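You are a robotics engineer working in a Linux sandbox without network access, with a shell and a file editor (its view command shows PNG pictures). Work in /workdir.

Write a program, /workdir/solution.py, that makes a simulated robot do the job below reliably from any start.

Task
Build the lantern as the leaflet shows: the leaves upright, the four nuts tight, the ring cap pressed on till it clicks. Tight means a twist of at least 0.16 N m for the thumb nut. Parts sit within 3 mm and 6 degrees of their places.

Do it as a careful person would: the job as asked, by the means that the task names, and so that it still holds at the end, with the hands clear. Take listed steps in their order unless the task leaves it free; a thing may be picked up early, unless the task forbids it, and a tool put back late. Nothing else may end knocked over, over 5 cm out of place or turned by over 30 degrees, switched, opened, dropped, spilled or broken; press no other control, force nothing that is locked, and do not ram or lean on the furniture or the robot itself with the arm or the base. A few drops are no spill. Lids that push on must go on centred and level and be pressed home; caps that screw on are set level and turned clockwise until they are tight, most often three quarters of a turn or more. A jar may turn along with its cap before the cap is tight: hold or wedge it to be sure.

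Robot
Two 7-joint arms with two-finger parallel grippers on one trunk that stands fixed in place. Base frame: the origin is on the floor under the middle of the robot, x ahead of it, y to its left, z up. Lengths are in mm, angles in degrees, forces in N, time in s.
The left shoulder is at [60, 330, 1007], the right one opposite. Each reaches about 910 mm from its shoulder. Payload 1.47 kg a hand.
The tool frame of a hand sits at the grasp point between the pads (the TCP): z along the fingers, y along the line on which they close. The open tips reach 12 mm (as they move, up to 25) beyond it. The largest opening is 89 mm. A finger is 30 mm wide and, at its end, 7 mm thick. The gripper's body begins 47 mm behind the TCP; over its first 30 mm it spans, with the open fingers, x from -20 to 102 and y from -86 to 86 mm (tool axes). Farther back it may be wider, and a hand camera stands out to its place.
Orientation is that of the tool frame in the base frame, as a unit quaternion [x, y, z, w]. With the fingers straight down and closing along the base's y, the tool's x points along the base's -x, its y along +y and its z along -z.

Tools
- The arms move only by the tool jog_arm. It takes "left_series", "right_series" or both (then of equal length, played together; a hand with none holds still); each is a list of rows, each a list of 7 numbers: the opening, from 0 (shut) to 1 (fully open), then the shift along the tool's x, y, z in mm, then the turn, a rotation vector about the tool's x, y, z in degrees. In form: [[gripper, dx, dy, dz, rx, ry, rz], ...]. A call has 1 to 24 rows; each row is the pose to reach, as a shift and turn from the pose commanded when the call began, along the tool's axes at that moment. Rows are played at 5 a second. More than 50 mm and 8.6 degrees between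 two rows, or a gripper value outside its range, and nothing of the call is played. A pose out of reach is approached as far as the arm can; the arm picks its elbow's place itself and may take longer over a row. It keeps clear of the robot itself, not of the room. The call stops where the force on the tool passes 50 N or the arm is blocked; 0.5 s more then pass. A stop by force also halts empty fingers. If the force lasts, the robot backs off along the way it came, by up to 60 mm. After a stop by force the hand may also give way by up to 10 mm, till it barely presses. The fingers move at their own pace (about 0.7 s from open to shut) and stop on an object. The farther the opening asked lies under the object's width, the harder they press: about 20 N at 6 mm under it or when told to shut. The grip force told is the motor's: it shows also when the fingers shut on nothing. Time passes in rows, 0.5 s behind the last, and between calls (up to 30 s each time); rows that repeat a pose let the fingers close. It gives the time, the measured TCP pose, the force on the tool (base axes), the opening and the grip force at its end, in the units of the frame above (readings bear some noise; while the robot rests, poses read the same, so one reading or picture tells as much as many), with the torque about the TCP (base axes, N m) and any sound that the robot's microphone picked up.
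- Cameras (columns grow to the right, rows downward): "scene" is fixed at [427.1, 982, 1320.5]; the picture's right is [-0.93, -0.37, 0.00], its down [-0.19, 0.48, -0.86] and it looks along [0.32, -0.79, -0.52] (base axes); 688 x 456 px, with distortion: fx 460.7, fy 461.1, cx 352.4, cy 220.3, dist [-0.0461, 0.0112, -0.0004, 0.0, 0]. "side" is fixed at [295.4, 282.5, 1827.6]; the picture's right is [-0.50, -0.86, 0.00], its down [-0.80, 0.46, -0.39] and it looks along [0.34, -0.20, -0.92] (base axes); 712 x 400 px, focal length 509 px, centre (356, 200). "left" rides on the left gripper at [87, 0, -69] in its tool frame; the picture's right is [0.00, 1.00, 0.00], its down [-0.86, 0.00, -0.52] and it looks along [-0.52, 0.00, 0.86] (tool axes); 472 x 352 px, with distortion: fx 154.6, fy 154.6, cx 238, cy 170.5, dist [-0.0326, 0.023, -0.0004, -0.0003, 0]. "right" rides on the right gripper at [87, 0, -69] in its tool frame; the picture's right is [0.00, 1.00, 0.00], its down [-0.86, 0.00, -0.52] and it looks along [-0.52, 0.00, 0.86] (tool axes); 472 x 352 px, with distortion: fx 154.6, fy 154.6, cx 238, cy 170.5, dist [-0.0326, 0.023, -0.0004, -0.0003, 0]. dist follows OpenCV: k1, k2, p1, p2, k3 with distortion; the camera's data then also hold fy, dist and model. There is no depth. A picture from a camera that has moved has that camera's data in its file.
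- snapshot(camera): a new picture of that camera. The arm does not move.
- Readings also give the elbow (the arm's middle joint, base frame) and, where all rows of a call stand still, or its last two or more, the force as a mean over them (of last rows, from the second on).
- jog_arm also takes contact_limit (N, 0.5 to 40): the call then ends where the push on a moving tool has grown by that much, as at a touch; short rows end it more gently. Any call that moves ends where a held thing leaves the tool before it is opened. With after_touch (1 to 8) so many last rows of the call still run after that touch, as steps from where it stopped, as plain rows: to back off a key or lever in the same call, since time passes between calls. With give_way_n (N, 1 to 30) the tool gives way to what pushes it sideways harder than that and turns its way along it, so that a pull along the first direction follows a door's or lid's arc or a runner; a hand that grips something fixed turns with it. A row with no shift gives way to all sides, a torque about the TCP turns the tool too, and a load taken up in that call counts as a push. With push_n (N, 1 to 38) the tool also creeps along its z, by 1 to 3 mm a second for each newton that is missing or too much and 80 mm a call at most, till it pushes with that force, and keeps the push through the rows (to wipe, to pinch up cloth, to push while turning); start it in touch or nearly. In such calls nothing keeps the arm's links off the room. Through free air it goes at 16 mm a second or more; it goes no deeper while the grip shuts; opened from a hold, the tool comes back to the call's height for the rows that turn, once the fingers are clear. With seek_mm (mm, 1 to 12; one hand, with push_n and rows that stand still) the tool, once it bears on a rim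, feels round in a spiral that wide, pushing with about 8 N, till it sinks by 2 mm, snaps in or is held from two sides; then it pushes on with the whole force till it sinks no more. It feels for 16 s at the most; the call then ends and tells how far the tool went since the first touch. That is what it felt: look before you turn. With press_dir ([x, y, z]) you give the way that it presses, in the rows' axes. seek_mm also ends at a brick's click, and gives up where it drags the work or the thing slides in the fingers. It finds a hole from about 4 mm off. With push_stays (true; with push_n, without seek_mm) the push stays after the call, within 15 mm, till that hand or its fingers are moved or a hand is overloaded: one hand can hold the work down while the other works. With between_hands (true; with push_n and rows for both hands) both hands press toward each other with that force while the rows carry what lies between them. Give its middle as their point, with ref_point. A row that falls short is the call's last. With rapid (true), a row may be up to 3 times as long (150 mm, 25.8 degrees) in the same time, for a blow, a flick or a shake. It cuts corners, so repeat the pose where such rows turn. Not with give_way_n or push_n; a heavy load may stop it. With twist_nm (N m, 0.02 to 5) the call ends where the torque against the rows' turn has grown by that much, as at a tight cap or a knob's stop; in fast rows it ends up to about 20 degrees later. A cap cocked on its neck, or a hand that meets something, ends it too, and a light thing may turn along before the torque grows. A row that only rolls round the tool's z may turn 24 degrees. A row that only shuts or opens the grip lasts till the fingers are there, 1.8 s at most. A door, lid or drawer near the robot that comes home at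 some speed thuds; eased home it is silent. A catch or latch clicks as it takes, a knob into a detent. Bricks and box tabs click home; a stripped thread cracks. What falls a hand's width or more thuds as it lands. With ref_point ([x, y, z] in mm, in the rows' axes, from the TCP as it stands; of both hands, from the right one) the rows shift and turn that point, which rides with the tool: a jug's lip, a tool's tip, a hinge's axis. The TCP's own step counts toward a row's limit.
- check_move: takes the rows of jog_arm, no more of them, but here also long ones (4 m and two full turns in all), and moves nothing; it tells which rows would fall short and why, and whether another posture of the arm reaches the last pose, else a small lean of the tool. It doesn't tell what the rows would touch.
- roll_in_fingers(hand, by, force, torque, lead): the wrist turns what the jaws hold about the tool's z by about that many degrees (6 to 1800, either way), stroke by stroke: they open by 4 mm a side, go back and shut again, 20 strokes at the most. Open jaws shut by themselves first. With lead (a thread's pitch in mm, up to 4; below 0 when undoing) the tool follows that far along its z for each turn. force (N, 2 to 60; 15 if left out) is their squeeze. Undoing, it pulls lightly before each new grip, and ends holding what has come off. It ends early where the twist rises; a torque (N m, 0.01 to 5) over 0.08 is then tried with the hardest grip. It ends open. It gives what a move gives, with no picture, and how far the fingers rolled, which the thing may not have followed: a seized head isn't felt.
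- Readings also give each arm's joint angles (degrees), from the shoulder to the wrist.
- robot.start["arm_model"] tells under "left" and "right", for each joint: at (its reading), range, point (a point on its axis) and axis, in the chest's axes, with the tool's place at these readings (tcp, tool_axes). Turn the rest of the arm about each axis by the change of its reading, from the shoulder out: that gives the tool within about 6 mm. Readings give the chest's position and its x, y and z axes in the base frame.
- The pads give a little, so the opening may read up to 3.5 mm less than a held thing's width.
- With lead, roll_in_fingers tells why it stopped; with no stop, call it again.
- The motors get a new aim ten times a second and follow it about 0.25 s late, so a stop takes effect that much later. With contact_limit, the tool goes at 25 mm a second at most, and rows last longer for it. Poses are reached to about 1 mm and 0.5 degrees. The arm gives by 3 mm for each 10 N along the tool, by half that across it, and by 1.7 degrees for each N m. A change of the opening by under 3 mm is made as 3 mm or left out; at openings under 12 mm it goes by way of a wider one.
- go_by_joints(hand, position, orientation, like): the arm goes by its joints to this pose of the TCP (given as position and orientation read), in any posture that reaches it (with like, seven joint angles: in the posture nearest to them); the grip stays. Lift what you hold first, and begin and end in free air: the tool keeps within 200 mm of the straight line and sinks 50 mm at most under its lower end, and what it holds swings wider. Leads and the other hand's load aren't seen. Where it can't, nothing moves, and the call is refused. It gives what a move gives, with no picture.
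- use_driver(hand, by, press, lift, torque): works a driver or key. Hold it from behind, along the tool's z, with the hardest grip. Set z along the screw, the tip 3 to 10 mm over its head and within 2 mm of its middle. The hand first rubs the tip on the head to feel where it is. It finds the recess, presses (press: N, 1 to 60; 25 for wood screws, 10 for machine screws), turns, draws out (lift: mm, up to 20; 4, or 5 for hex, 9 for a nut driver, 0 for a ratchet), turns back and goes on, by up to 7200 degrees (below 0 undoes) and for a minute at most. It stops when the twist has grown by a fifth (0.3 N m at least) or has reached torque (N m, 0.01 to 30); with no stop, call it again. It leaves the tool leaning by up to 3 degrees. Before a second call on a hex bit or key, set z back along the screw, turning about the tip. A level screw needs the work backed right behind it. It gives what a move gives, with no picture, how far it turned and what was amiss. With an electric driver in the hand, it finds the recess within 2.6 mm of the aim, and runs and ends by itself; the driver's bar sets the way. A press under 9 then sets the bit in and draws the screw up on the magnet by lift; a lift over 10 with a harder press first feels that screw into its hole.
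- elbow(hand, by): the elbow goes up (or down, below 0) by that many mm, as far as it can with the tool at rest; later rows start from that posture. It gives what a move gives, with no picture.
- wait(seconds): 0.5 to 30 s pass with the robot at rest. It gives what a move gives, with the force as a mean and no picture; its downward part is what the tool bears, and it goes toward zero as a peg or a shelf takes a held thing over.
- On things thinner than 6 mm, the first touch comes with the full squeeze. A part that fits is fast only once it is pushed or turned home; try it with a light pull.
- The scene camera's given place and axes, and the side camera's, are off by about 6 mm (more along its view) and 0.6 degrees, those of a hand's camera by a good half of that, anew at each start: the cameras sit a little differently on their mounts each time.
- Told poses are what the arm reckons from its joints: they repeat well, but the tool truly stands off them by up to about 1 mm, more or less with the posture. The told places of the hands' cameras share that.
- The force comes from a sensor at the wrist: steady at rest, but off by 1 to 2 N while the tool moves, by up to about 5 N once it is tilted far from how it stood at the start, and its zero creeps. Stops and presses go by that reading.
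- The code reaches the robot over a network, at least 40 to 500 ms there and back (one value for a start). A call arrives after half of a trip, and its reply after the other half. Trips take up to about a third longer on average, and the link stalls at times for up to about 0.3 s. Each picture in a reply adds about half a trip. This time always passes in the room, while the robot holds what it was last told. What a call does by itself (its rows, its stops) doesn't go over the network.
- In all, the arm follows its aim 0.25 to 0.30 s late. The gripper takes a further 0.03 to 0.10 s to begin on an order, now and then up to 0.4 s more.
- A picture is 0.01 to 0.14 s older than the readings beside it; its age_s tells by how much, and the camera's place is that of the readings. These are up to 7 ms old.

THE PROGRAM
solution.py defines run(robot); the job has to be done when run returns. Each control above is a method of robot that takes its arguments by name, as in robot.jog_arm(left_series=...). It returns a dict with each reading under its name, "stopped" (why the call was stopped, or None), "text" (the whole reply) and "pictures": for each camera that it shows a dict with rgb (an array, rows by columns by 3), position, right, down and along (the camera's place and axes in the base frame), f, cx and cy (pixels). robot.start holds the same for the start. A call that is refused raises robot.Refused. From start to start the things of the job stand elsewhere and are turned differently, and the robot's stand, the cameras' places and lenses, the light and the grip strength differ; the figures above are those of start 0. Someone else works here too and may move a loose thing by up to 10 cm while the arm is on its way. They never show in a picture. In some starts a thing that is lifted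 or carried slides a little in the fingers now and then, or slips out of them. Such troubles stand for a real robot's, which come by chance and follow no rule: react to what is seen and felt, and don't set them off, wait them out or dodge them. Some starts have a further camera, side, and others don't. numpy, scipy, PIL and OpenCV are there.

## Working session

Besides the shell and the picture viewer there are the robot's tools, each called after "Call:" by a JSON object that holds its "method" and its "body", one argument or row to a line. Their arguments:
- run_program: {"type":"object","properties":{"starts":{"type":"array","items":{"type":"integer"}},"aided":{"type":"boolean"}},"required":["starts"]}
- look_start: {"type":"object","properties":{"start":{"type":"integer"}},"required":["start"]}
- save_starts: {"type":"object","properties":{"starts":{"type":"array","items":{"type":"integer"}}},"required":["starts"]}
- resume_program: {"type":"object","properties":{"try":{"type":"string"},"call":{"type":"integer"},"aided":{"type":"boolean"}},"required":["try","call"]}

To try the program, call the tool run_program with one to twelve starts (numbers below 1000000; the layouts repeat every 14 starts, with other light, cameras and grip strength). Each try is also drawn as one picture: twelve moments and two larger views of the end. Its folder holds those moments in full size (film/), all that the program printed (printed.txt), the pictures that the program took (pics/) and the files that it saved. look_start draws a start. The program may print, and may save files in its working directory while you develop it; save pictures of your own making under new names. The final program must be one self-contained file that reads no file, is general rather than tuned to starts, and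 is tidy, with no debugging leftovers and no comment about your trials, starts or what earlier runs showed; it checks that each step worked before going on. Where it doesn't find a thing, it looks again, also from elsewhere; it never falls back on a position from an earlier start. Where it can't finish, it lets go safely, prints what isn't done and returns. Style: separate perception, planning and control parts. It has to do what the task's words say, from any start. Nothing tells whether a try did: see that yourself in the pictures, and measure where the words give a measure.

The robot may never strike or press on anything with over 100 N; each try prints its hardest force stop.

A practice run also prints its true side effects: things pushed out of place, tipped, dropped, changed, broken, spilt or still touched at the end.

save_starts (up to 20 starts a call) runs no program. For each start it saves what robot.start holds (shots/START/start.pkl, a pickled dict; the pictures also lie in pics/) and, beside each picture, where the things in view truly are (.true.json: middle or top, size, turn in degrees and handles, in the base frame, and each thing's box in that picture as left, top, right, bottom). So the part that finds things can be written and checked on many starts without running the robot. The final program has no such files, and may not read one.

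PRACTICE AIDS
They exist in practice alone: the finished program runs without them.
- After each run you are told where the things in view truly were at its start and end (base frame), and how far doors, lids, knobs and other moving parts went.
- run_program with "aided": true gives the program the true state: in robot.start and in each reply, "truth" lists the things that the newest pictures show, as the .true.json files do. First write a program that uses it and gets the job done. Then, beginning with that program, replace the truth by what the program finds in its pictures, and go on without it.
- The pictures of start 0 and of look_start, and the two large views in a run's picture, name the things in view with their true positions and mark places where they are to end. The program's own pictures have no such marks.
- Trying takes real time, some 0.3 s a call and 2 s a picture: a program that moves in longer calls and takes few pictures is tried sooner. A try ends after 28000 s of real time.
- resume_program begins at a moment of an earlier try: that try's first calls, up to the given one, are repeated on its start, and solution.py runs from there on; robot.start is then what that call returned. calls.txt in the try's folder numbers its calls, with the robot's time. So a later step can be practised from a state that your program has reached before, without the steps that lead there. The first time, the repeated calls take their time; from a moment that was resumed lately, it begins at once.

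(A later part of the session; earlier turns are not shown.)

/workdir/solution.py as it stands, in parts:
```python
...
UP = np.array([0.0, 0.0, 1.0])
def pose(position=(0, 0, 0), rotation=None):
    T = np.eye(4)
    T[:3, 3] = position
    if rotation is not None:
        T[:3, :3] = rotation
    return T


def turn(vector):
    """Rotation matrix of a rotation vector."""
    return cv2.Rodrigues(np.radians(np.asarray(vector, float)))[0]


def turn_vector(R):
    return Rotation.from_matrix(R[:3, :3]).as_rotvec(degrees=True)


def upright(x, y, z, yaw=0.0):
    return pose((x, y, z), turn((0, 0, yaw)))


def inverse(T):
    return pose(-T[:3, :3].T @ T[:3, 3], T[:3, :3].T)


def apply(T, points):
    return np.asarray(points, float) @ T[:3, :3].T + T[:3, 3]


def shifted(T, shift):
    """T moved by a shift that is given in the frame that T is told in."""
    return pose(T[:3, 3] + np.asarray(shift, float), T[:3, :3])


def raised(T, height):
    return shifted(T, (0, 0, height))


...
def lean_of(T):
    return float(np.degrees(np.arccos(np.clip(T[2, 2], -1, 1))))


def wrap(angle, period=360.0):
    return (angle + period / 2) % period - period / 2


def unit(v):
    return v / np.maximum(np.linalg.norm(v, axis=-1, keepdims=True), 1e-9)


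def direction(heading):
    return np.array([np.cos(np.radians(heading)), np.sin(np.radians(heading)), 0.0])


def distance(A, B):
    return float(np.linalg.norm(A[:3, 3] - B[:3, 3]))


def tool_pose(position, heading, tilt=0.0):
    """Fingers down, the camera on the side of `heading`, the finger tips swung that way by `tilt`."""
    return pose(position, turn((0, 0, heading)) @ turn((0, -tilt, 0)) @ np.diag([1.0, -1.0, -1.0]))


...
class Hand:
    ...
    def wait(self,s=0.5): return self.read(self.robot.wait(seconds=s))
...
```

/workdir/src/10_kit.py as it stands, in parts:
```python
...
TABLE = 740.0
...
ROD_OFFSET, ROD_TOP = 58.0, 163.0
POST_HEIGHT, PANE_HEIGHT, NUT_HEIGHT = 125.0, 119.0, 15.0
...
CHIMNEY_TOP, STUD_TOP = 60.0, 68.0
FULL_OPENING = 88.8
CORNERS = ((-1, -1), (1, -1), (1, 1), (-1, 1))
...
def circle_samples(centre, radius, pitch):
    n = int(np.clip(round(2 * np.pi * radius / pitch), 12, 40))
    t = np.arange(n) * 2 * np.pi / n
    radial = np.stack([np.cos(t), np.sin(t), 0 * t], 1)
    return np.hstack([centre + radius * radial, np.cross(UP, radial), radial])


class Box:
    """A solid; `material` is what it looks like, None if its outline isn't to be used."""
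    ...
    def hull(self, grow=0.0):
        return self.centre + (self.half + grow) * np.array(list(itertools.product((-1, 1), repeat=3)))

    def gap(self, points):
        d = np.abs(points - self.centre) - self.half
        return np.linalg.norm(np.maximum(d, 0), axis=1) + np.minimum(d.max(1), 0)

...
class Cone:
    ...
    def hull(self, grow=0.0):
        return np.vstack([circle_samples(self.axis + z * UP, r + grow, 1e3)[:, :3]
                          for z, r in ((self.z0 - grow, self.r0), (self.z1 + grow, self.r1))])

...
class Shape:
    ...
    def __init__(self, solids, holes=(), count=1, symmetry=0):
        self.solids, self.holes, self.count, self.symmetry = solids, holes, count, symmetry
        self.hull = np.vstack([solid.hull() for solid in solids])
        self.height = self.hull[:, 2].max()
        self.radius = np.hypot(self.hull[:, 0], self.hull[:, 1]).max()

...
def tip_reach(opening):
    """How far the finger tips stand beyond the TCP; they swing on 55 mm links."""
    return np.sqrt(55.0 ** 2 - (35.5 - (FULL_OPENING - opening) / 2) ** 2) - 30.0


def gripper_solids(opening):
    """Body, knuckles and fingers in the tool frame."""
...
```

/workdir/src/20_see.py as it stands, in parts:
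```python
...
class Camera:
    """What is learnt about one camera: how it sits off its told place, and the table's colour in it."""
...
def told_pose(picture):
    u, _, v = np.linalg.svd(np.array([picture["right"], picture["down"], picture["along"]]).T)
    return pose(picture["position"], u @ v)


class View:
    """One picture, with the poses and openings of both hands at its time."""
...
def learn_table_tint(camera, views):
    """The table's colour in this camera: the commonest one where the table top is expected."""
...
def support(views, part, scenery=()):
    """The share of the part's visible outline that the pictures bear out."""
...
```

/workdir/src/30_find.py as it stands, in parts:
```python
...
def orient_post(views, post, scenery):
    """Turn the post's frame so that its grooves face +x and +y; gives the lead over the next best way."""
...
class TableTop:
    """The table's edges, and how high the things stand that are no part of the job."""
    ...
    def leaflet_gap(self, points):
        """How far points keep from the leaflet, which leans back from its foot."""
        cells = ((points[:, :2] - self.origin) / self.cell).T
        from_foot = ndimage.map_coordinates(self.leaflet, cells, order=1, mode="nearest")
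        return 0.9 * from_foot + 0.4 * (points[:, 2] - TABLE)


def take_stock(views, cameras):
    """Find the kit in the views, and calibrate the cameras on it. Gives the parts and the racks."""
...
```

View /workdir/runs/006_start7/film.png

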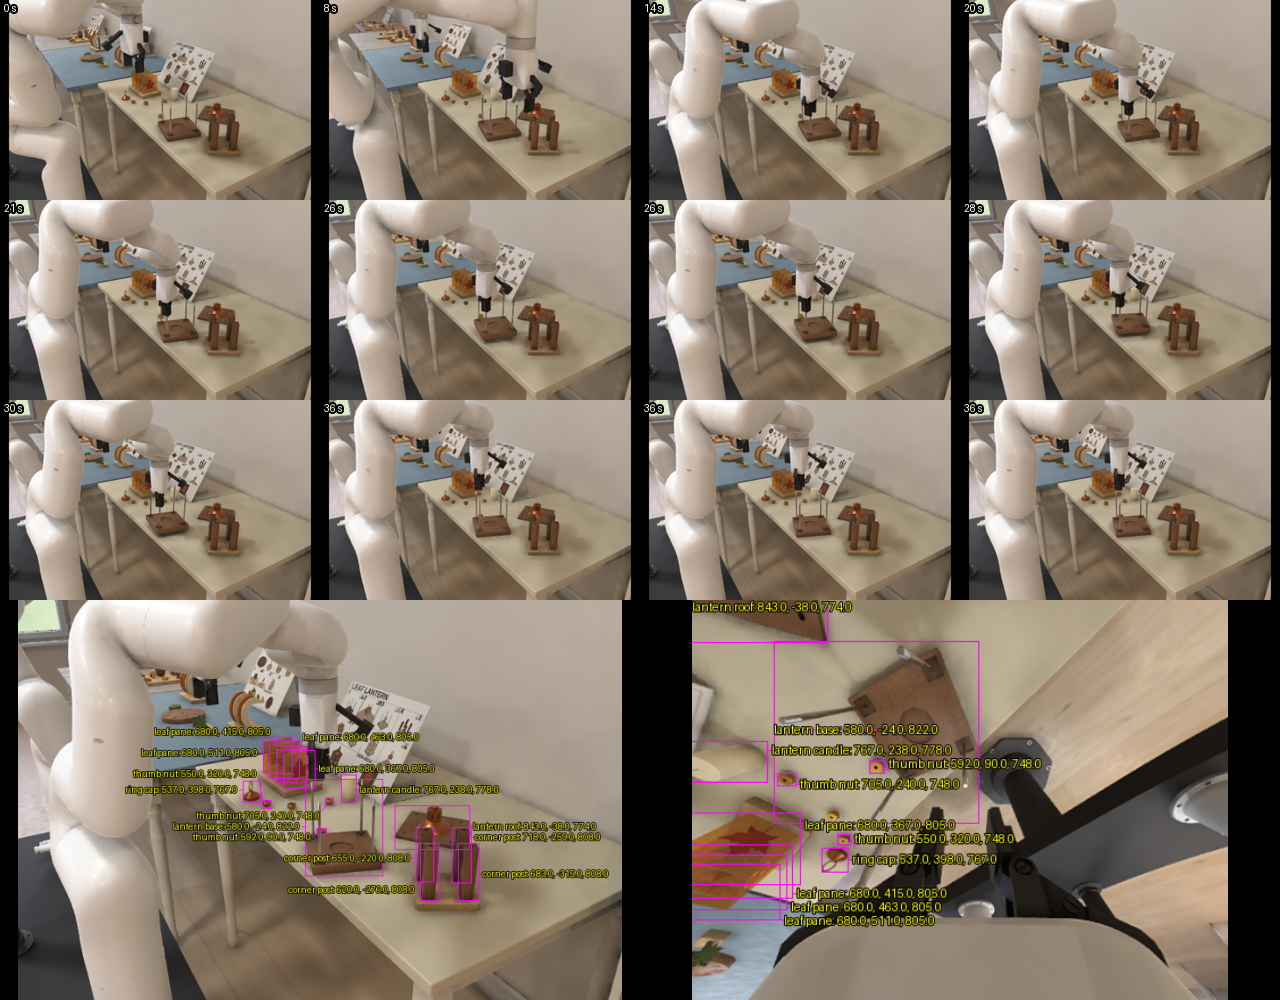

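```bash
cd /workdir
python - <<'E'
import re
p='/workdir/src/10_kit.py'; s=open(p).read()
s=s.replace('''    def gap(self, points):
        d = np.abs(points - self.centre) - self.half
''','''    def skin(self, pitch):
        axes = [np.linspace(-h, h, int(2 * h / pitch) + 2) for h in self.half]
        points = np.stack(np.meshgrid(*axes), -1).reshape(-1, 3)
        return self.centre + points[(np.abs(points) > self.half - 1e-6).any(1)]

    def gap(self, points):
        d = np.abs(points - self.centre) - self.half
''')
s=s.replace('''    def gap(self, points):
        p = points - self.axis
''','''    def skin(self, pitch):
        heights = np.linspace(self.z0, self.z1, int((self.z1 - self.z0) / pitch) + 2)
        rings = [(z, self.r0 + self.slope * (z - self.z0)) for z in heights] + [(self.z1, self.r1 / 2)]
        return np.vstack([circle_samples(self.axis + z * UP, r, pitch)[::1 if r > 4 else 3, :3] for z, r in rings])

    def gap(self, points):
        p = points - self.axis
''')
s=s.replace('''        self.height = self.hull[:, 2].max()
''','''        self.skin = np.vstack([solid.skin(8.0) for solid in solids])
        self.height = self.hull[:, 2].max()
''')
open(p,'w').write(s)
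E
cat > src/40_plan.py <<'E'

# ======================================================================================
# Planning: what the arms reach, and what they would touch
# ======================================================================================

WRIST_BACK, WRIST_ASIDE, ARM_SPAN = 247.0, 76.0, 640.0
MOST_TWIST = 160.0
HAND_CAMERA = Box((70, 0, -82), (33, 45, 34))


def heading_of(T):
    return float(np.degrees(np.arctan2(T[0, 1], -T[1, 1])))


class Arm:
    """The joints of one arm, from the robot's own model."""

    def __init__(self, start, side):
        model = start["arm_model"][side]
        chest = pose(start["chest position"], np.array(start["chest axes"]).T)
        self.side, self.zero = side, np.array(model["at"])
        self.low, self.high = np.array(model["range"]).T
        self.points, self.axes = apply(chest, model["point"]), unit(np.array(model["axis"]) @ chest[:3, :3].T)
        self.tool = chest @ pose(model["tcp"], np.array(model["tool_axes"]).T)
        self.shoulder = self.points[0]

    def forward(self, angles):
        """The tool's pose, and a point and the direction of each joint's axis."""
        T, points, axes = np.eye(4), [], []
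        for point, axis, change in zip(self.points, self.axes, angles - self.zero):
            points.append(apply(T, point))
            axes.append(T[:3, :3] @ axis)
            R = turn(axis * change)
            T = T @ pose(point - R @ point, R)
        return T @ self.tool, np.array(points), np.array(axes)

    def posture(self, goal):
        """Joint angles for a pose with the elbow straight up and the last joint in mid-range."""
        sense = self.axes[0][2]
        angles = np.array([sense * self.bearing(goal), 15, 0, 100, 0, 55, -sense * self.twist(goal)])
        for _ in range(40):
            T, points, axes = self.forward(angles)
            miss = np.r_[(goal[:3, 3] - T[:3, 3]) / 300, np.radians(turn_vector(goal[:3, :3] @ T[:3, :3].T))]
            J = np.vstack([np.cross(axes, T[:3, 3] - points).T / 300, axes.T])
            J[:, 2] = 0
            step = J.T @ np.linalg.solve(J @ J.T + 1e-3 * np.eye(6), miss)
            angles = np.clip(angles + np.degrees(step) / max(1, np.abs(step).max() / 0.3), self.low + 2, self.high - 2)
        return angles

    def range_to(self, points):
        return np.linalg.norm(np.asarray(points)[..., :2] - self.shoulder[:2], axis=-1)

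    def bearing(self, T):
        return float(np.degrees(np.arctan2(T[1, 3] - self.shoulder[1], T[0, 3] - self.shoulder[0])))

    def twist(self, T):
        return wrap(heading_of(T) - self.bearing(T))

    def spare(self, T):
        """By how much the arm could stretch beyond this pose."""
        to_wrist = T[:3, 3] - WRIST_BACK * T[:3, 2] - self.shoulder
        along = to_wrist @ T[:3, 2]
        return ARM_SPAN - np.hypot(along, np.linalg.norm(to_wrist - along * T[:3, 2]) - WRIST_ASIDE)

    def within_reach(self, T):
        for _ in range(3):
            T = shifted(T, min(self.spare(T), 0) * direction(self.bearing(T)))
        return T

    def blend(self, A, B, step=42.0, swing=8.0):
        """Poses after A on the straight way to B; the wrist never turns through the end of its range."""
        first, last = (self.bearing(T) + self.twist(T) for T in (A, B))
        lean_a, lean_b = turn((0, 0, -first)) @ A[:3, :3], turn((0, 0, -last)) @ B[:3, :3]
        change = turn_vector(lean_a.T @ lean_b)
        n = int(np.ceil(max(1, distance(A, B) / step, (abs(last - first) + np.linalg.norm(change)) / swing)))
        return [pose(A[:3, 3] + s * (B[:3, 3] - A[:3, 3]), turn((0, 0, first + s * (last - first))) @ lean_a @ turn(s * change))
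                for s in np.arange(1, n + 1) / n]


class Space:
    """The things that stand on the table, as an obstacle to a hand."""

    def __init__(self, things, table):
        self.table = table
        self.points = np.vstack([apply(thing.pose, thing.shape.skin) for thing in things] or [np.zeros((0, 3))])

    def clearance(self, arm, T, opening, load=None):
        """The least gap to the hand, its forearm and a load, which is a shape and its pose in the tool frame."""
        solids = gripper_solids(opening) + [HAND_CAMERA, Box((0, 0, -WRIST_BACK), (55, 55, 50))]
        corners = apply(T, np.vstack([solid.hull() for solid in solids]))
        gaps = [self.table.leaflet_gap(corners).min(), corners[:, 2].min() - TABLE + 20]
        points = self.points[self.points[:, 2] > corners[:, 2].min() - 40]
        local = apply(inverse(T), points)
        local = local[(np.abs(local[:, :2]) < 140).all(1)]
        gaps += [solid.gap(local).min(initial=40) for solid in solids]
        wrist = T[:3, 3] - WRIST_BACK * T[:3, 2]
        forearm = unit(arm.shoulder - wrist)
        nearest = wrist + np.clip((points - wrist) @ forearm, 0, 400)[:, None] * forearm
        gaps.append(np.linalg.norm(points - nearest, axis=1).min(initial=100) - 55)
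        if load:
            shape, where = load[0], T @ load[1]
            local = apply(inverse(where), self.points)
            local = local[np.linalg.norm(local, axis=1) < np.hypot(shape.radius, shape.height) + 40]
            gaps += [solid.gap(local).min(initial=40) for solid in shape.solids]
            gaps.append(self.table.leaflet_gap(apply(where, shape.hull)).min())
        return min(gaps)

    def route(self, arm, A, B, opening, load=None):
        """The lowest way from A over the things to B, as a list of poses, or None."""
        hanging = np.vstack([[0, 0, 25]] + ([apply(load[1], load[0].hull)] if load else []))
        drop = max(-(hanging @ T[2, :3]).min() for T in (A, B))
        margin = min(20, *(self.clearance(arm, T, opening, load) - 2 for T in (A, B)))
        for height in (100, 150, 190, 235, 285) if load else (190, 235, 285):
            z = max(TABLE + height + drop, A[2, 3], B[2, 3])
            corners = [A, raised(A, z - A[2, 3]), raised(B, z - B[2, 3]), B]
            poses = [arm.within_reach(T) for P, Q in zip(corners, corners[1:]) for T in arm.blend(P, Q, 25)][:-1] + [B]
            if all(self.clearance(arm, T, opening, load) >= margin for T in poses):
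                return poses
        return None


# ======================================================================================
# Planning: grips, and who carries what
# ======================================================================================

class Grip:
    """How a kind of part is taken: by what width, with the finger tips how high over its foot, from which sides."""

    def __init__(self, width, tip_height, top, heading_step, play, lift):
        self.width, self.tip_height, self.top, self.heading_step = width, tip_height, top, heading_step
        self.opening, self.lift = width + play, lift

    def tool(self, heading, tilt):
        """The tool's pose in the part's frame. The line of contact passes through the middle of the pads."""
        T, sine = tool_pose((0, 0, 0), heading, tilt), np.sin(np.radians(tilt))
        aside = np.clip(0.5 * min(self.top - self.tip_height, 35) * sine, -10, 10)
        tip = (self.tip_height + (15 - abs(aside)) * abs(sine)) * UP
        return shifted(T, tip + aside * T[:3, 0] - tip_reach(self.width) * T[:3, 2])


GRIPS = {
    "base": Grip(6, 130, ROD_TOP, 15, 24, 6),
    "dish": Grip(54, 7.5, 20, 15, 18, 25),
    "candle": Grip(42, 38, 70, 15, 22, 25),
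    "post": Grip(24, 89, POST_HEIGHT, 90, 16, 28),
    "pane": Grip(3, 91, PANE_HEIGHT, 180, 19, 28),
    "roof": Grip(36, 35, CHIMNEY_TOP, 15, 24, 25),
    "nut": Grip(23, 3.5, NUT_HEIGHT, 15, 19, 25),
    "cap": Grip(50, 2.0, 9, 15, 20, 25),
}
TILTS = (0, 6, -6, 12, -12, 18, 24, 30, 36, 42, 48)


class Carry:
    """A plan: `arm` takes `part` with the tool at `hold` in the part's frame and brings it to `goal`."""

    def __init__(self, cost, arm, part, hold, goal):
        self.cost, self.arm, self.part, self.hold, self.goal = cost, arm, part, hold, goal


def visit_cost(arm, space, T, opening, rise):
    """How awkward it is to come down to the pose T from `rise` above it; infinite if it can't be done."""
    spare, twist = min(arm.spare(T), arm.spare(raised(T, rise))), abs(arm.twist(T))
    if spare < 0 or twist > MOST_TWIST:
        return np.inf
    gap = min(space.clearance(arm, raised(T, height), opening) for height in np.linspace(0, rise, int(rise / 50) + 2))
    if gap < 2:
        return np.inf
    return 0.4 * max(30 - spare, 0) + 0.02 * max(150 - spare, 0) + 0.03 * twist + 1.5 * max(15 - gap, 0)


def plan_carry(arms, space, part, goal, symmetry, rise, tilts=TILTS):
    """The best way to bring a part down on `goal` from `rise` above it, or on `goal` turned by a multiple
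    of `symmetry`; None if there is none."""
    grip, options = GRIPS[part.kind], []
    headings = range(0, 360, grip.heading_step)
    look_height = part.shape.height - grip.tip_height + 20
    for tilt in tilts:
        if options and min(option.cost for option in options) < 0.5 * abs(tilt) - 6:
            break
        for arm in arms:
            holds = {heading: grip.tool(heading, tilt) for heading in headings}
            takes = {h: visit_cost(arm, space, part.pose @ holds[h], grip.opening, look_height) for h in headings}
            if min(takes.values()) < np.inf:
                puts = {h: visit_cost(arm, space, goal @ holds[h], grip.opening, rise) for h in headings}
                options += [Carry(takes[a] + puts[b] + 0.5 * abs(tilt), arm, part, holds[a], goal @ upright(0, 0, 0, b - a))
                            for a, b in itertools.product(headings, headings)
                            if (b - a) % symmetry == 0 and takes[a] + puts[b] < np.inf]
    for option in sorted(options, key=lambda option: option.cost)[:12]:
        lifted, hovering = raised(part.pose @ option.hold, grip.lift), raised(option.goal @ option.hold, rise)
        if space.route(option.arm, lifted, hovering, grip.width, (part.shape, inverse(option.hold))):
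            return option
    return None
E
cat > src/50_control.py <<'E'

# ======================================================================================
# Control: one hand
# ======================================================================================

class Trouble(Exception):
    """A step didn't go as planned."""


class Hand:
    """Moves one arm, and keeps its last readings and the pose that it was last told."""

    def __init__(self, robot, side):
        self.robot, self.side, self.arm = robot, side, Arm(robot.start, side)
        self.read(robot.start)
        self.aim, self.opening, self.load = self.at, FULL_OPENING, None
        self.mount = inverse(self.at) @ told_pose(robot.start["pictures"][side])

    def read(self, reply):
        reading = lambda name: np.array(reply[f"{self.side}_{name}"])
        self.at = pose(reading("position"), Rotation.from_quat(reading("orientation")).as_matrix())
        self.force, self.moment, self.width = reading("contact_force"), reading("moment"), float(reading("grip_width"))
        self.reply = reply  # dev
        return reply

    def play(self, poses, **options):
        """Go through the poses; gives the last reply, whose "stopped" tells if that ended early."""
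        for first in range(0, len(poses), 24):
            batch, back = poses[first:first + 24], inverse(self.aim)
            rows = [[min(self.opening / FULL_OPENING, 1.0), *(back @ T)[:3, 3].tolist(), *turn_vector(back @ T).tolist()]
                    for T in batch]
            reply = self.read(self.robot.jog_arm(**{self.side + "_series": rows}, **options))
            self.aim = batch[-1]
            if reply["stopped"] or "push_n" in options:
                self.aim = self.at
                break
        return reply

    def steps(self, goals, step):
        poses = [self.aim]
        for goal in goals:
            poses += self.arm.blend(poses[-1], goal, step)
        return poses[1:]

    def move(self, *goals, step=42.0):
        """Go through free air and come to rest."""
        reply = self.play(self.steps(goals, step) + [goals[-1]])
        if reply["stopped"] or distance(self.at, goals[-1]) > 6:
            show(self, 'move failed')  # dev
            raise Trouble(f"the {self.side} hand didn't get where it was sent ({reply['stopped']})")

    def feel(self, goal, limit, step=5.0):
        """Go toward `goal` till something pushes back; tells whether something did."""
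        return bool(self.play(self.steps([goal], step), contact_limit=limit)["stopped"])

    def set_fingers(self, opening):
        self.opening = opening
        self.play([self.aim])

    def rest(self):
        self.read(self.robot.wait(seconds=0.5))

    def swing_to(self, goal):
        """Go by the joints, into the posture that all other moves start from."""
        self.read(self.robot.go_by_joints(hand=self.side, position=goal[:3, 3].tolist(),
                                          orientation=Rotation.from_matrix(goal[:3, :3]).as_quat().tolist(),
                                          like=self.arm.posture(goal).tolist()))
        self.aim = goal
E
cat > dev/hooks.py <<'E'

import pickle, time, sys
np.set_printoptions(precision=2,suppress=True,linewidth=220)
LOG=open('log.txt','w')
def log(*a): print(*a,file=LOG,flush=True)
def show(h,tag=''):
    extra=[l[:200] for l in h.reply['text'].split('\n') if not l.startswith(('left_','right_','t:','chest','left joints','right joints'))]
    log(tag,h.side[0],'t',h.reply['t'],h.at[:3,3],'d',h.at[:3,3]-h.aim[:3,3],'F',h.force,'M',h.moment,'w',h.width,*extra)
def p6(T): return np.r_[T[:3,3],turn_vector(T)]
NM={'lantern base':'base','lantern roof':'roof','corner post':'post','thumb nut':'nut','candle dish':'dish','lantern candle':'candle','ring cap':'cap','leaf pane':'pane'}
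def tlog(reply,kind,near=None):
    for t in reply.get('truth',[]):
        if NM.get(t['name'])==kind and (near is None or np.hypot(*(np.array(t['centre'][:2])-near[:2]))<40): log('     truth',kind,t['centre'],t['yaw'],t['tilt'],t['foot_top_z'])
E
cat > dev/e2.py <<'E'
SURVEY={'right':[(540,-400,970,-25,25),(640,-330,960,45,10),(720,-180,970,10,30),(600,-130,960,-50,10),(540,-20,970,30,25)],
        'left':[(540,590,970,25,25),(640,450,960,-45,10),(700,300,970,-10,25),(600,220,960,50,10),(680,80,970,-25,30)]}
IN_HAND=(3,0.3,3,0.3,2,0.3)
class X:
    def __init__(s,robot):
        s.robot=robot; s.hands={k:Hand(robot,k) for k in ('left','right')}; s.cams={k:Camera(k) for k in s.hands}; s.n=0
    def view(s,side):
        s.last=s.robot.snapshot(camera=side); pic=s.last['pictures'][side]
        tools={k:h.at for k,h in s.hands.items()}; tools[side]=told_pose(pic)@inverse(s.hands[side].mount)
        v=View(s.cams[side],pic,tools,{k:h.width for k,h in s.hands.items()}); s.n+=1
        return v
    def keep(s,v,tag): 
        pickle.dump((v.told,v.camera.offset,v.camera.table_tint,s.last['pictures'][v.camera.name],v.tools,v.openings,[(p.kind,p.pose,p.hand) for p in s.parts+s.racks]),open(f'v{s.n:03d}_{tag}.pkl','wb'))
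    def park(s,h): return tool_pose((420,430 if h.side=='left' else -430,1050),0)
    def survey(s):
        for h in s.hands.values(): h.swing_to(s.park(h))
        vs=[]
        for k,h in s.hands.items():
            for x,y,z,hd,t in SURVEY[k]: h.move(tool_pose((x,y,z),hd,t)); vs.append(s.view(k))
            h.move(s.park(h))
        for c in s.cams.values(): learn_table_tint(c,[v for v in vs if v.camera is c])
        s.parts,s.racks=take_stock(vs,s.cams.values()); s.table=TableTop(vs,s.parts+s.racks)
        for p in s.parts:
            m=orient_post(vs,p,s.parts+s.racks) if p.kind=='post' else ''
            log(p.kind,p6(p.pose),m)
        s.base=s.of('base')[0]
    def of(s,kind): return [p for p in s.parts if p.kind==kind and not p.mounted]
    def space(s,*skip): return Space([p for p in s.parts+s.racks if p not in skip and not p.hand],s.table)
    def travel(s,h,B):
        for o in s.hands.values():
            if o is not h and distance(o.aim,s.park(o))>1: o.move(*s.space().route(o.arm,o.aim,s.park(o),o.width))
        load=(h.load.shape,h.load.pose) if h.load else None
        r=s.space().route(h.arm,h.aim,B,h.width if load else h.opening,load)
        h.move(*r)
    def pick(s,part,goal,sym,rise,tilts=TILTS):
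        t0=time.time(); c=plan_carry([h.arm for h in s.hands.values()],s.space(part),part,goal,sym,rise,tilts)
        log('PLAN',part.kind,c and (c.arm.side,c.cost,heading_of(part.pose@c.hold),heading_of(c.goal@c.hold),180-lean_of(c.hold)),'%.1fs'%(time.time()-t0))
        h=s.hands[c.arm.side]; g=GRIPS[part.kind]; h.opening=g.opening
        s.travel(h,raised(part.pose@c.hold,part.shape.height-g.tip_height+20))
        v=s.view(h.side); old=part.pose; fit([v],{part:FREEDOM[part.kind]},s.parts+s.racks); s.keep(v,'pre_'+part.kind)
        log(' look',p6(part.pose),'moved',part.pose[:3,3]-old[:3,3],'sup %.2f'%support([v],part,s.parts+s.racks)); tlog(s.last,part.kind,part.xy)
        G=part.pose@c.hold
        h.move(raised(G,h.aim[2,3]-G[2,3])); log(' touched',h.feel(G,5)); show(h,' down')
        h.set_fingers(0); show(h,' shut')
        part.pose=inverse(c.hold); part.hand=h.side; h.load=part
        h.move(raised(G,g.lift),step=10); show(h,' lifted')
        return h,c
    def hover(s,h,c,rise,free=IN_HAND):
        part=h.load; seat=inverse(s.base.pose)@c.goal
        s.travel(h,raised(c.goal@inverse(part.pose),rise))
        v=s.view(h.side); oldb,oldp=s.base.pose,part.pose
        mounted=[(p,inverse(oldb)@p.pose) for p in s.parts if p.mounted]
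        s.keep(v,'hov_'+part.kind)
        fit([v],{part:free,s.base:(1,1,0,0,0,.5)},s.parts+s.racks,(4,2,1.5,1.5))
        for p,T in mounted: p.pose=s.base.pose@T
        log(' hover base d',p6(inverse(oldb)@s.base.pose),'sup %.2f'%support([v],s.base,s.parts),'part d',p6(part.pose@inverse(oldp)),'sup %.2f'%support([v],part,s.parts))
        tlog(s.last,part.kind,c.goal[:2,3]); 
        return s.base.pose@seat@inverse(part.pose)
    def creep(s,h,T,heights,stop=8):
        for z in heights:
            h.play(h.steps([raised(T,z)],4)+[raised(T,z)]); show(h,'  z%.1f'%z)
            if h.force[2]>stop: break
    def release(s,h,up):
        part=h.load; part.pose=h.at@part.pose; part.hand=None; h.load=None; part.mounted=True
        h.set_fingers(GRIPS[part.kind].opening); show(h,' open'); h.move(raised(h.aim,up),step=20)
        v=s.view(h.side); s.keep(v,'done_'+part.kind); tlog(s.last,part.kind,part.xy); log(' placed',p6(inverse(s.base.pose)@part.pose),'sup %.2f'%support([v],part,s.parts))
def run(robot):
    s=X(robot); s.survey()
    L,R=s.hands['left'],s.hands['right']
    L.move(tool_pose((520,130,1060),-90,0)); R.move(tool_pose((520,-130,1020),90,0)); L.move(tool_pose((520,100,1010),-90,55)); s.view('left'); R.move(tool_pose((520,-130,1020),0,0)); s.view('left')
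    L.move(s.park(L)); R.move(s.park(R))
    for kind,z,rise,hs in (('dish',18,30,(8,5,3,2,1,0,-1,-2,-3)),('candle',21,45,(20,15,10,5,3,2,1,0,-1,-2,-3))):
        part=s.of(kind)[0]
        try: h,c=s.pick(part,raised(s.base.pose,z),15,rise,(0,))
        except AttributeError:
            h,c=s.pick(part,upright(620,600 if kind=='dish' else 180,740),15,30)
            T=c.goal@c.hold; s.travel(h,raised(T,30)); s.creep(h,T,(4,2,1,0,-1),3); s.release(h,60); part.mounted=False; part.pose=upright(*part.xy,740)
            h,c=s.pick(part,raised(s.base.pose,z),15,rise,(0,))
        T=s.hover(h,c,rise); s.creep(h,T,hs); s.release(h,150)
    pickle.dump({k:getattr(s,k) for k in ('parts','racks','table','cams')},open('state.pkl','wb')) if 0 else None
    for k in range(4):
        a,b=CORNERS[k]; seat=s.base.pose@upright(58*a,58*b,16,90*k)
        arms=[R.arm]; best=min(((plan_carry(arms,s.space(p),p,seat,360,147+12),p) for p in s.of('post')),key=lambda t:t[0].cost if t[0] else 1e9)
        h,c=s.pick(best[1],seat,360,147+12)
        T=s.hover(h,c,147+12); s.creep(h,T,(149,147,145,143,140,130,100,50,12,8,6,4,2,1,0,-1,-2,-3)); s.release(h,70)
E
cat src/*.py dev/hooks.py dev/e2.py > solution.py && python -c "
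exec(open('solution.py').read().replace(\"open('log.txt','w')\",'None'))"
```

```text
(no output)
```

Call:
{"method": "run_program", "body": {
  "starts": [7],
  "aided": true
}}

```text
start 7: the program ran to its end; ended at 377 s after 226 calls; force stops 0; side effects: none; picture: runs/007_start7/film.png
truly, at the start (base frame, mm): lantern base middle [596.0, -64.0, 822.0], turned 166.0 degrees; candle dish middle [735.0, 649.0, 750.0], turned 121.0 degrees; lantern candle middle [767.0, 238.0, 778.0], turned 160.0 degrees; corner post middle [655.0, -220.0, 808.0], turned 58.0 degrees; leaf pane middle [680.0, 511.0, 805.0], turned 0.0 degrees; corner post middle [620.0, -276.0, 808.0], turned 58.0 degrees; leaf pane middle [680.0, 463.0, 805.0], turned 0.0 degrees; corner post middle [718.0, -259.0, 808.0], turned 58.0 degrees; leaf pane middle [680.0, 415.0, 805.0], turned 0.0 degrees; corner post middle [683.0, -315.0, 808.0], turned 58.0 degrees; leaf pane middle [680.0, 367.0, 805.0], turned 0.0 degrees; lantern roof middle [843.0, -38.0, 774.0], turned -55.0 degrees; ring cap middle [537.0, 398.0, 767.0], turned 50.0 degrees; thumb nut middle [592.0, 90.0, 748.0], turned 27.0 degrees; thumb nut middle [705.0, 240.0, 748.0], turned 62.0 degrees; thumb nut middle [550.0, 320.0, 748.0], turned 6.0 degrees
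truly, at the end (base frame, mm): lantern base middle [596.0, -64.0, 822.0], turned 166.0 degrees; candle dish middle [597.0, -64.0, 767.0], turned 107.0 degrees; lantern candle middle [597.0, -64.0, 799.0], turned 146.0 degrees; corner post middle [667.0, -21.0, 819.0], turned 167.0 degrees; leaf pane middle [680.0, 511.0, 805.0], turned 0.0 degrees; corner post middle [639.0, -134.0, 819.0], turned 76.0 degrees; leaf pane middle [680.0, 463.0, 805.0], turned 0.0 degrees; corner post middle [526.0, -106.0, 819.0], turned -14.0 degrees; leaf pane middle [680.0, 415.0, 805.0], turned 0.0 degrees; corner post middle [554.0, 6.0, 819.0], turned -104.0 degrees; leaf pane middle [680.0, 367.0, 805.0], turned 0.0 degrees; lantern roof middle [843.0, -38.0, 774.0], turned -55.0 degrees; ring cap middle [537.0, 398.0, 767.0], turned 50.0 degrees; thumb nut middle [592.0, 90.0, 748.0], turned 27.0 degrees; thumb nut middle [705.0, 240.0, 748.0], turned 62.0 degrees; thumb nut middle [550.0, 320.0, 748.0], turned 6.0 degrees
```

```bash
cd /workdir && cut -c1-170 runs/007_start7/log.txt | sed -e 's/  */ /g' | head -120
```

```text
roof [843.81 -37.9 740. -0. 0. 35.1 ] 
base [596.63 -63.83 740. -0. -0. 76.23] 
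post [ 619.46 -275.53 746. 0.08 0.27 58.09] 1.1339216826378427
post [ 654.73 -218.99 746. 0.3 -0.05 58.11] 0.8876781734850084
post [ 717.83 -258.99 746. -0.24 0.09 57.92] 1.0
post [ 682.64 -314.85 746. 0.02 0.12 57.09] 0.5856512989425435
pane [681.04 511.95 746. 0.93 0.14 -0.04] 
pane [681.58 463.07 746. 0.38 -0.04 -0.18] 
pane [681.05 368.39 746. 1.04 0.05 -0.24] 
pane [681.11 415.48 746. 0.6 0.05 -0.2 ] 
dish [736.65 648.96 740. -0. 0. 0. ] 
cap [537.98 398.49 740. 0. 0. -0. ] 
nut [602.14 267.76 740. -0. -0. 0. ] 
nut [592.22 90.46 740. -0. -0. 0. ] 
nut [705.67 240.04 740. -0. 0. 0. ] 
nut [550.92 320.34 740. -0. -0. 0. ] 
candle [767.98 237.78 740. -0. -0. 0. ] 
PLAN dish None 0.0s
PLAN dish ('left', np.float64(15.241110771405355), 30.00000000000019, 89.99999999999999, 11.999999999999972) 0.8s
 look [736.14 649.42 740. -0. 0. 0. ] moved [-0.51 0.47 0. ] sup 0.81
 truth dish [735.0, 649.0, 750.0] 121.0 0 [740.0, 760.0]
 touched False
 down l t 79.8 [733.2 648. 771.7] d [-0.09 0.22 -0.38] F [-0.2 -0.7 0.2] M [ 0.11 -0.02 0.02] w 72.0
 shut l t 81.4 [733.4 648. 771.9] d [ 0.11 0.22 -0.18] F [ 0. -0.9 0.1] M [ 0.14 -0.01 0.03] w 54.0
 lifted l t 82.8 [733.1 647.8 796.6] d [-0.19 0.02 -0.48] F [ 0. -0.7 -0.9] M [0.12 0.01 0.02] w 54.0
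 z4.0 l t 88.8 [620.2 597.2 775.7] d [ 0.2 0.49 -0.38] F [ 0.1 -0.4 -1.6] M [0.1 0.02 0.02] w 54.0
 z2.0 l t 89.9 [620.1 597.3 774.3] d [0.1 0.59 0.22] F [ 0. -0.3 -1.4] M [ 0.08 -0.01 0.01] w 54.0
 z1.0 l t 90.9 [620. 597.4 773. ] d [ 0. 0.69 -0.08] F [ 0.3 -0.4 -1.5] M [0.11 0.04 0.02] w 54.0
 z0.0 l t 91.9 [620.2 597.4 771.8] d [ 0.2 0.69 -0.28] F [-0.2 -0.5 -1.3] M [ 0.11 -0.02 0.01] w 54.0
 z-1.0 l t 92.9 [620.2 597.4 771.8] d [0.2 0.69 0.72] F [-0.2 -0.5 -0.8] M [ 0.1 -0.03 0.01] w 54.0
 open l t 93.9 [620.1 597.3 770.8] d [ 0.1 0.59 -0.28] F [-0.2 -0.5 -0.6] M [ 0.12 -0.03 0. ] w 72.4
 truth dish [620.0, 599.0, 750.0] -179.0 0 [740.0, 760.0]
 placed [651.04 135.25 -0.28 0.01 -0.01 -16.31] sup 0.68
PLAN dish ('left', np.float64(15.442459825847365), 59.99999999999999, -13.767339211085117, 0.0) 0.2s
 look [621.22 599.66 740. -0. 0. 0. ] moved [ 1.02 -1.04 0. ] sup 0.84
 truth dish [620.0, 599.0, 750.0] -179.0 0 [740.0, 760.0]
 touched False
 down l t 103.3 [621.1 599.8 768.9] d [-0.12 0.14 -0.54] F [-0.1 -0.2 0.5] M [ 0.04 -0.01 0.01] w 72.4
 shut l t 105.0 [621. 599.8 769.3] d [-0.22 0.14 -0.14] F [-0.1 0. 0.2] M [0.02 0. 0.01] w 54.0
 lifted l t 106.4 [621.6 599.8 794.7] d [0.38 0.14 0.26] F [ 0. 0. -0.7] M [0.01 0. 0. ] w 54.0
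 hover base d [ 0.23 -0.18 -0. 0. 0. -0. ] sup 0.85 part d [-1.59 0.05 -0.28 -0.03 0.36 -0. ] sup 0.86
 truth dish [596.0, -63.0, 798.0] 107.0 0 [788.0, 808.0]
 z8.0 l t 117.7 [598.1 -64. 795.1] d [-0.32 -0.02 -0.05] F [ 0.1 0.2 -0.8] M [-0.01 0.01 0. ] w 54.0
 z5.0 l t 118.7 [598.1 -64.2 792. ] d [-0.32 -0.22 -0.15] F [-0.1 -0.3 -0.8] M [ 0.06 -0.02 0. ] w 54.0
 z3.0 l t 119.8 [598.5 -64.3 790.8] d [ 0.08 -0.32 0.65] F [-0.1 -0.3 -0.7] M [ 0.06 -0.01 0. ] w 54.0
 z2.0 l t 120.8 [598.3 -64.5 789.6] d [-0.12 -0.52 0.45] F [-0.7 -0.3 0.7] M [ 0.05 -0.04 0. ] w 54.0
 z1.0 l t 121.8 [598.2 -64.4 789.6] d [-0.22 -0.42 1.45] F [-2. -1.4 2.3] M [ 0.03 -0.05 -0.02] w 54.0
 z0.0 l t 122.8 [597.9 -64.4 788.5] d [-0.52 -0.42 1.35] F [-2.5 -0.6 3. ] M [ 0.04 -0.05 0.01] w 54.0
 z-1.0 l t 123.8 [597.8 -64.3 788.1] d [-0.62 -0.32 1.95] F [-2.7 -0.9 3.8] M [0.02 0.01 0. ] w 54.0
 z-2.0 l t 124.8 [597.7 -64.3 788. ] d [-0.72 -0.32 2.85] F [-2.7 -0.9 3.8] M [0.02 0.01 0. ] w 54.0
 z-3.0 l t 125.8 [597.7 -64.3 788. ] d [-0.72 -0.32 3.85] F [-3.3 -0.4 5.4] M [0.05 0.06 0. ] w 54.0
 open l t 127.7 [597.4 -64.2 787.7] d [-1.02 -0.22 3.55] F [0.1 0.2 0.2] M [-0.01 0. 0. ] w 72.0
 truth dish [596.0, -64.0, 769.0] 107.0 3 [757.0, 780.0]
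 placed [ -0.57 0.55 18.85 -0.28 -0.12 -149.9 ] sup 0.77
PLAN candle None 0.0s
PLAN candle ('left', np.float64(8.279711865344655), 1.3576884631285773e-12, -14.999999999999996, 11.999999999999972) 0.4s
 look [769.34 238.08 740. 0. -0. 0. ] moved [1.36 0.3 0. ] sup 0.85
 truth candle [767.0, 238.0, 778.0] 160.0 0 [740.0, 817.0]
 touched False
 down l t 139.4 [767.8 238.2 804.5] d [0.12 0.12 0.25] F [ 0.1 -0.6 0.4] M [0.1 0.02 0.02] w 64.4
 shut l t 141.0 [767.6 238.2 804.5] d [-0.08 0.12 0.25] F [ 0. -0.7 0.4] M [0.12 0. 0.03] w 42.0
 lifted l t 142.4 [767.2 238.2 828.7] d [-0.48 0.12 -0.55] F [-0.2 -0.4 -0.5] M [ 0.08 -0.02 0.01] w 42.0
 z4.0 l t 148.2 [618.3 180.4 808.4] d [-0.09 -0.03 0.15] F [ 0.2 -0.5 -0.3] M [0.1 0.05 0.01] w 42.0
 z2.0 l t 149.2 [618.3 180.4 806.1] d [-0.09 -0.03 -0.15] F [ 0. -0.8 -0.4] M [0.13 0.01 0.03] w 42.0
 z1.0 l t 150.3 [618.3 180.1 804.8] d [-0.09 -0.33 -0.45] F [ 0.1 -0.5 -0.3] M [0.09 0.03 0.02] w 42.0
 z0.0 l t 151.3 [618.3 180.1 804.6] d [-0.09 -0.33 0.35] F [ 0.1 -0.4 -0.4] M [0.08 0.02 0.02] w 42.0
 z-1.0 l t 152.3 [618.5 180.1 804.4] d [ 0.11 -0.33 1.15] F [-0.2 -0.3 2.2] M [0.06 0. 0.01] w 42.0
 open l t 153.3 [618.5 180.1 803.2] d [ 0.11 -0.33 -0.05] F [ 0. -0.5 0.4] M [0.09 0.02 0.01] w 63.6
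 truth candle [618.0, 180.0, 778.0] 145.0 0 [740.0, 817.0]
 placed [241.82 35.28 0.15 -0.06 -0.01 -91.26] sup 0.56
PLAN candle ('left', np.float64(10.246254768546326), -14.999999999999996, -13.767858350902443, 0.0) 0.1s
 look [619.98 180.16 740. -0. 0. -0. ] moved [-0.17 0.54 -0. ] sup 0.63
 truth candle [618.0, 180.0, 778.0] 145.0 0 [740.0, 817.0]
 touched False
 down l t 161.9 [619.6 180.2 801.6] d [-0.38 0.04 -0.05] F [-0.1 0.2 0.2] M [-0.01 -0.02 0. ] w 63.6
 shut l t 163.7 [619.6 180.2 801.7] d [-0.38 0.04 0.05] F [0. 0.2 0.2] M [ 0. -0.01 0. ] w 42.0
 lifted l t 165.1 [619.5 180.4 826.9] d [-0.48 0.24 0.25] F [-0.1 0.1 -1. ] M [ 0.01 -0.03 -0.01] w 42.0
 hover base d [-0.2 -0.27 -0. -0. 0. 0.03] sup 0.77 part d [-1.12 0.02 0.26 -0.02 -1.13 -0. ] sup 0.75
 truth candle [595.0, -63.0, 845.0] 146.0 0 [806.0, 883.0]
 z20.0 l t 171.5 [598.4 -63.5 843. ] d [0.23 0.66 0.07] F [-0.2 0. -0.6] M [ 0.02 -0.04 0.01] w 42.0
 z15.0 l t 172.7 [598.3 -63.4 837.8] d [ 0.13 0.76 -0.13] F [-0.2 0.3 -0.4] M [-0.03 -0.05 0.01] w 42.0
 z10.0 l t 174.0 [597.8 -63.7 832.8] d [-0.37 0.46 -0.13] F [-0.7 0.2 -1. ] M [-0.01 -0.02 0. ] w 42.0
 z5.0 l t 175.2 [597.6 -64. 828.2] d [-0.57 0.16 0.27] F [-0.3 0.1 -0.7] M [-0.01 -0.02 0. ] w 42.0
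 z3.0 l t 176.2 [597.6 -63.9 825.6] d [-0.57 0.26 -0.33] F [-0.2 0. -0.6] M [ 0.01 -0.01 0. ] w 42.0
 z2.0 l t 177.4 [597.6 -63.9 825.4] d [-0.57 0.26 0.47] F [-0.2 0. -0.6] M [ 0.01 -0.01 0. ] w 42.0
 z1.0 l t 178.4 [597.8 -64.5 823.7] d [-0.37 -0.34 -0.23] F [-1.6 -0.1 -0.9] M [0.02 0.05 0. ] w 42.0
 z0.0 l t 179.4 [597.7 -64.5 823.7] d [-0.47 -0.34 0.77] F [-1.2 0.1 -0.3] M [0. 0.01 0. ] w 42.0
 z-1.0 l t 180.4 [597.9 -64.4 823. ] d [-0.27 -0.24 1.07] F [-0.7 0.1 0.9] M [-0.01 0.03 0. ] w 42.0
 z-2.0 l t 181.4 [598.1 -64.3 823. ] d [-0.07 -0.14 2.07] F [-1.4 -0.2 3.3] M [-0.03 0.11 0.01] w 42.0
 z-3.0 l t 182.4 [598.2 -64.4 822.9] d [ 0.03 -0.24 2.97] F [-1.3 0.5 4.5] M [ 0.05 0.12 -0.01] w 42.0
 open l t 184.1 [598.2 -64.3 822.9] d [ 0.03 -0.14 2.97] F [-0.1 0.3 0.5] M [-0.03 -0.03 0. ] w 63.6
 truth candle [597.0, -64.0, 799.0] 146.0 0 [761.0, 838.0]
 placed [ -0.22 -0.11 20.97 -0.02 -0.02 -75.27] sup 0.71
PLAN post ('right', np.float64(10.555601371565823), 58.093171163816756, 76.26379295789687, 0.0) 0.1s
 look [ 620.04 -274.9 746. 0.03 0.11 58.22] moved [0.59 0.63 0. ] sup 1.00
 truth post [620.0, -276.0, 808.0] 58.0 0 [746.0, 871.0]
 touched False
 down r t 203.0 [ 620. -274.8 860. ] d [-0.25 0.04 0.09] F [0. 0. 0.2] M [0.01 0.01 0. ] w 40.0
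 shut r t 204.2 [ 620. -274.9 860. ] d [-0.25 -0.06 0.09] F [0. 0. 0.3] M [-0.01 0.01 0. ] w 24.1
 lifted r t 205.6 [ 620.5 -275.3 887.9] d [ 0.25 -0.46 -0.01] F [ 0. 0. -0.7] M [-0.01 0.01 0. ] w 24.1
 hover base d [ 0.12 0.56 0. -0. 0. -0.05] sup 0.90 part d [-1.23 0.31 0.8 -0.38 0.16 0.05] sup 0.67
 truth post [640.0, -135.0, 977.0] 76.0 0 [914.0, 1040.0]
 z149.0 r t 210.6 [ 638.7 -132.5 1020.1] d [-0.37 0.04 0.39] F [ 0.1 0. -0.3] M [0. 0.03 0. ] w 24.1
 z147.0 r t 211.6 [ 638.8 -132.5 1018.1] d [-0.27 0.04 0.39] F [ 0.1 -0.1 -0.2] M [0.01 0.02 0.01] w 24.1
 z145.0 r t 212.7 [ 638.8 -132.7 1015.8] d [-0.27 -0.16 0.09] F [ 0. 0. -0.2] M [-0.01 0.02 0.01] w 24.1
 z143.0 r t 213.7 [ 638.7 -132.6 1013.6] d [-0.37 -0.06 -0.11] F [ 0. -0.3 -0.2] M [0.01 0.01 0. ] w 24.1
 z140.0 r t 214.7 [ 638.8 -132.8 1010.8] d [-0.27 -0.26 0.09] F [ 0.1 0. -0.2] M [0.01 0.03 0. ] w 24.1
 z130.0 r t 216.1 [ 639. -132.8 1001.1] d [-0.07 -0.26 0.39] F [-0.1 0. -0.3] M [0. 0. 0.01] w 24.1
 z100.0 r t 218.5 [ 638.6 -132.9 970.5] d [-0.47 -0.36 -0.21] F [ 0.1 0. -0.3] M [-0.02 0.01 0.01] w 24.1
 z50.0 r t 221.9 [ 638.8 -133. 920.8] d [-0.27 -0.46 0.09] F [ 0. -0.1 -0.2] M [0.01 0.01 0.01] w 24.1
 z12.0 r t 224.7 [ 638.8 -132.8 883.2] d [-0.27 -0.26 0.49] F [ 0.1 0. -0.2] M [0. 0.01 0. ] w 24.1
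 z8.0 r t 225.7 [ 638.9 -132.7 878.2] d [-0.17 -0.16 -0.51] F [-0.2 -0.1 -0.3] M [ 0.01 -0.01 0. ] w 24.1
 z6.0 r t 226.8 [ 638.9 -132.8 877.3] d [-0.17 -0.26 0.59] F [-0.1 -0.1 -0.2] M [0.02 0. 0.01] w 24.1
 z4.0 r t 227.9 [ 638.7 -132.8 875.1] d [-0.37 -0.26 0.39] F [ 0. -0.1 -0.2] M [-0.03 -0.01 0.01] w 24.1
 z2.0 r t 228.9 [ 638.6 -132.8 872.7] d [-0.47 -0.26 -0.01] F [ 0. -0.2 -0.2] M [ 0.01 -0.02 0. ] w 24.1
 z1.0 r t 229.9 [ 638.6 -133.1 871.7] d [-0.47 -0.56 -0.01] F [-0.1 -0.2 -0.2] M [ 0. -0.01 0. ] w 24.1
 z0.0 r t 230.9 [ 638.7 -133.1 871.2] d [-0.37 -0.56 0.49] F [ 0. -0.2 1.2] M [-0.01 0.03 0.01] w 24.1
 z-1.0 r t 231.9 [ 638.8 -133.1 871.2] d [-0.27 -0.56 1.49] F [ 0. -0.2 2.6] M [-0.01 0.05 0. ] w 24.1
 z-2.0 r t 232.9 [ 638.9 -133.1 871.2] d [-0.17 -0.56 2.49] F [-0.6 -0.4 4.2] M [-0.01 0.09 0.01] w 24.1
 z-3.0 r t 233.9 [ 638.9 -133.1 871.2] d [-0.17 -0.56 3.49] F [-1.2 -0.6 5.7] M [-0.02 0.12 0. ] w 24.1
```

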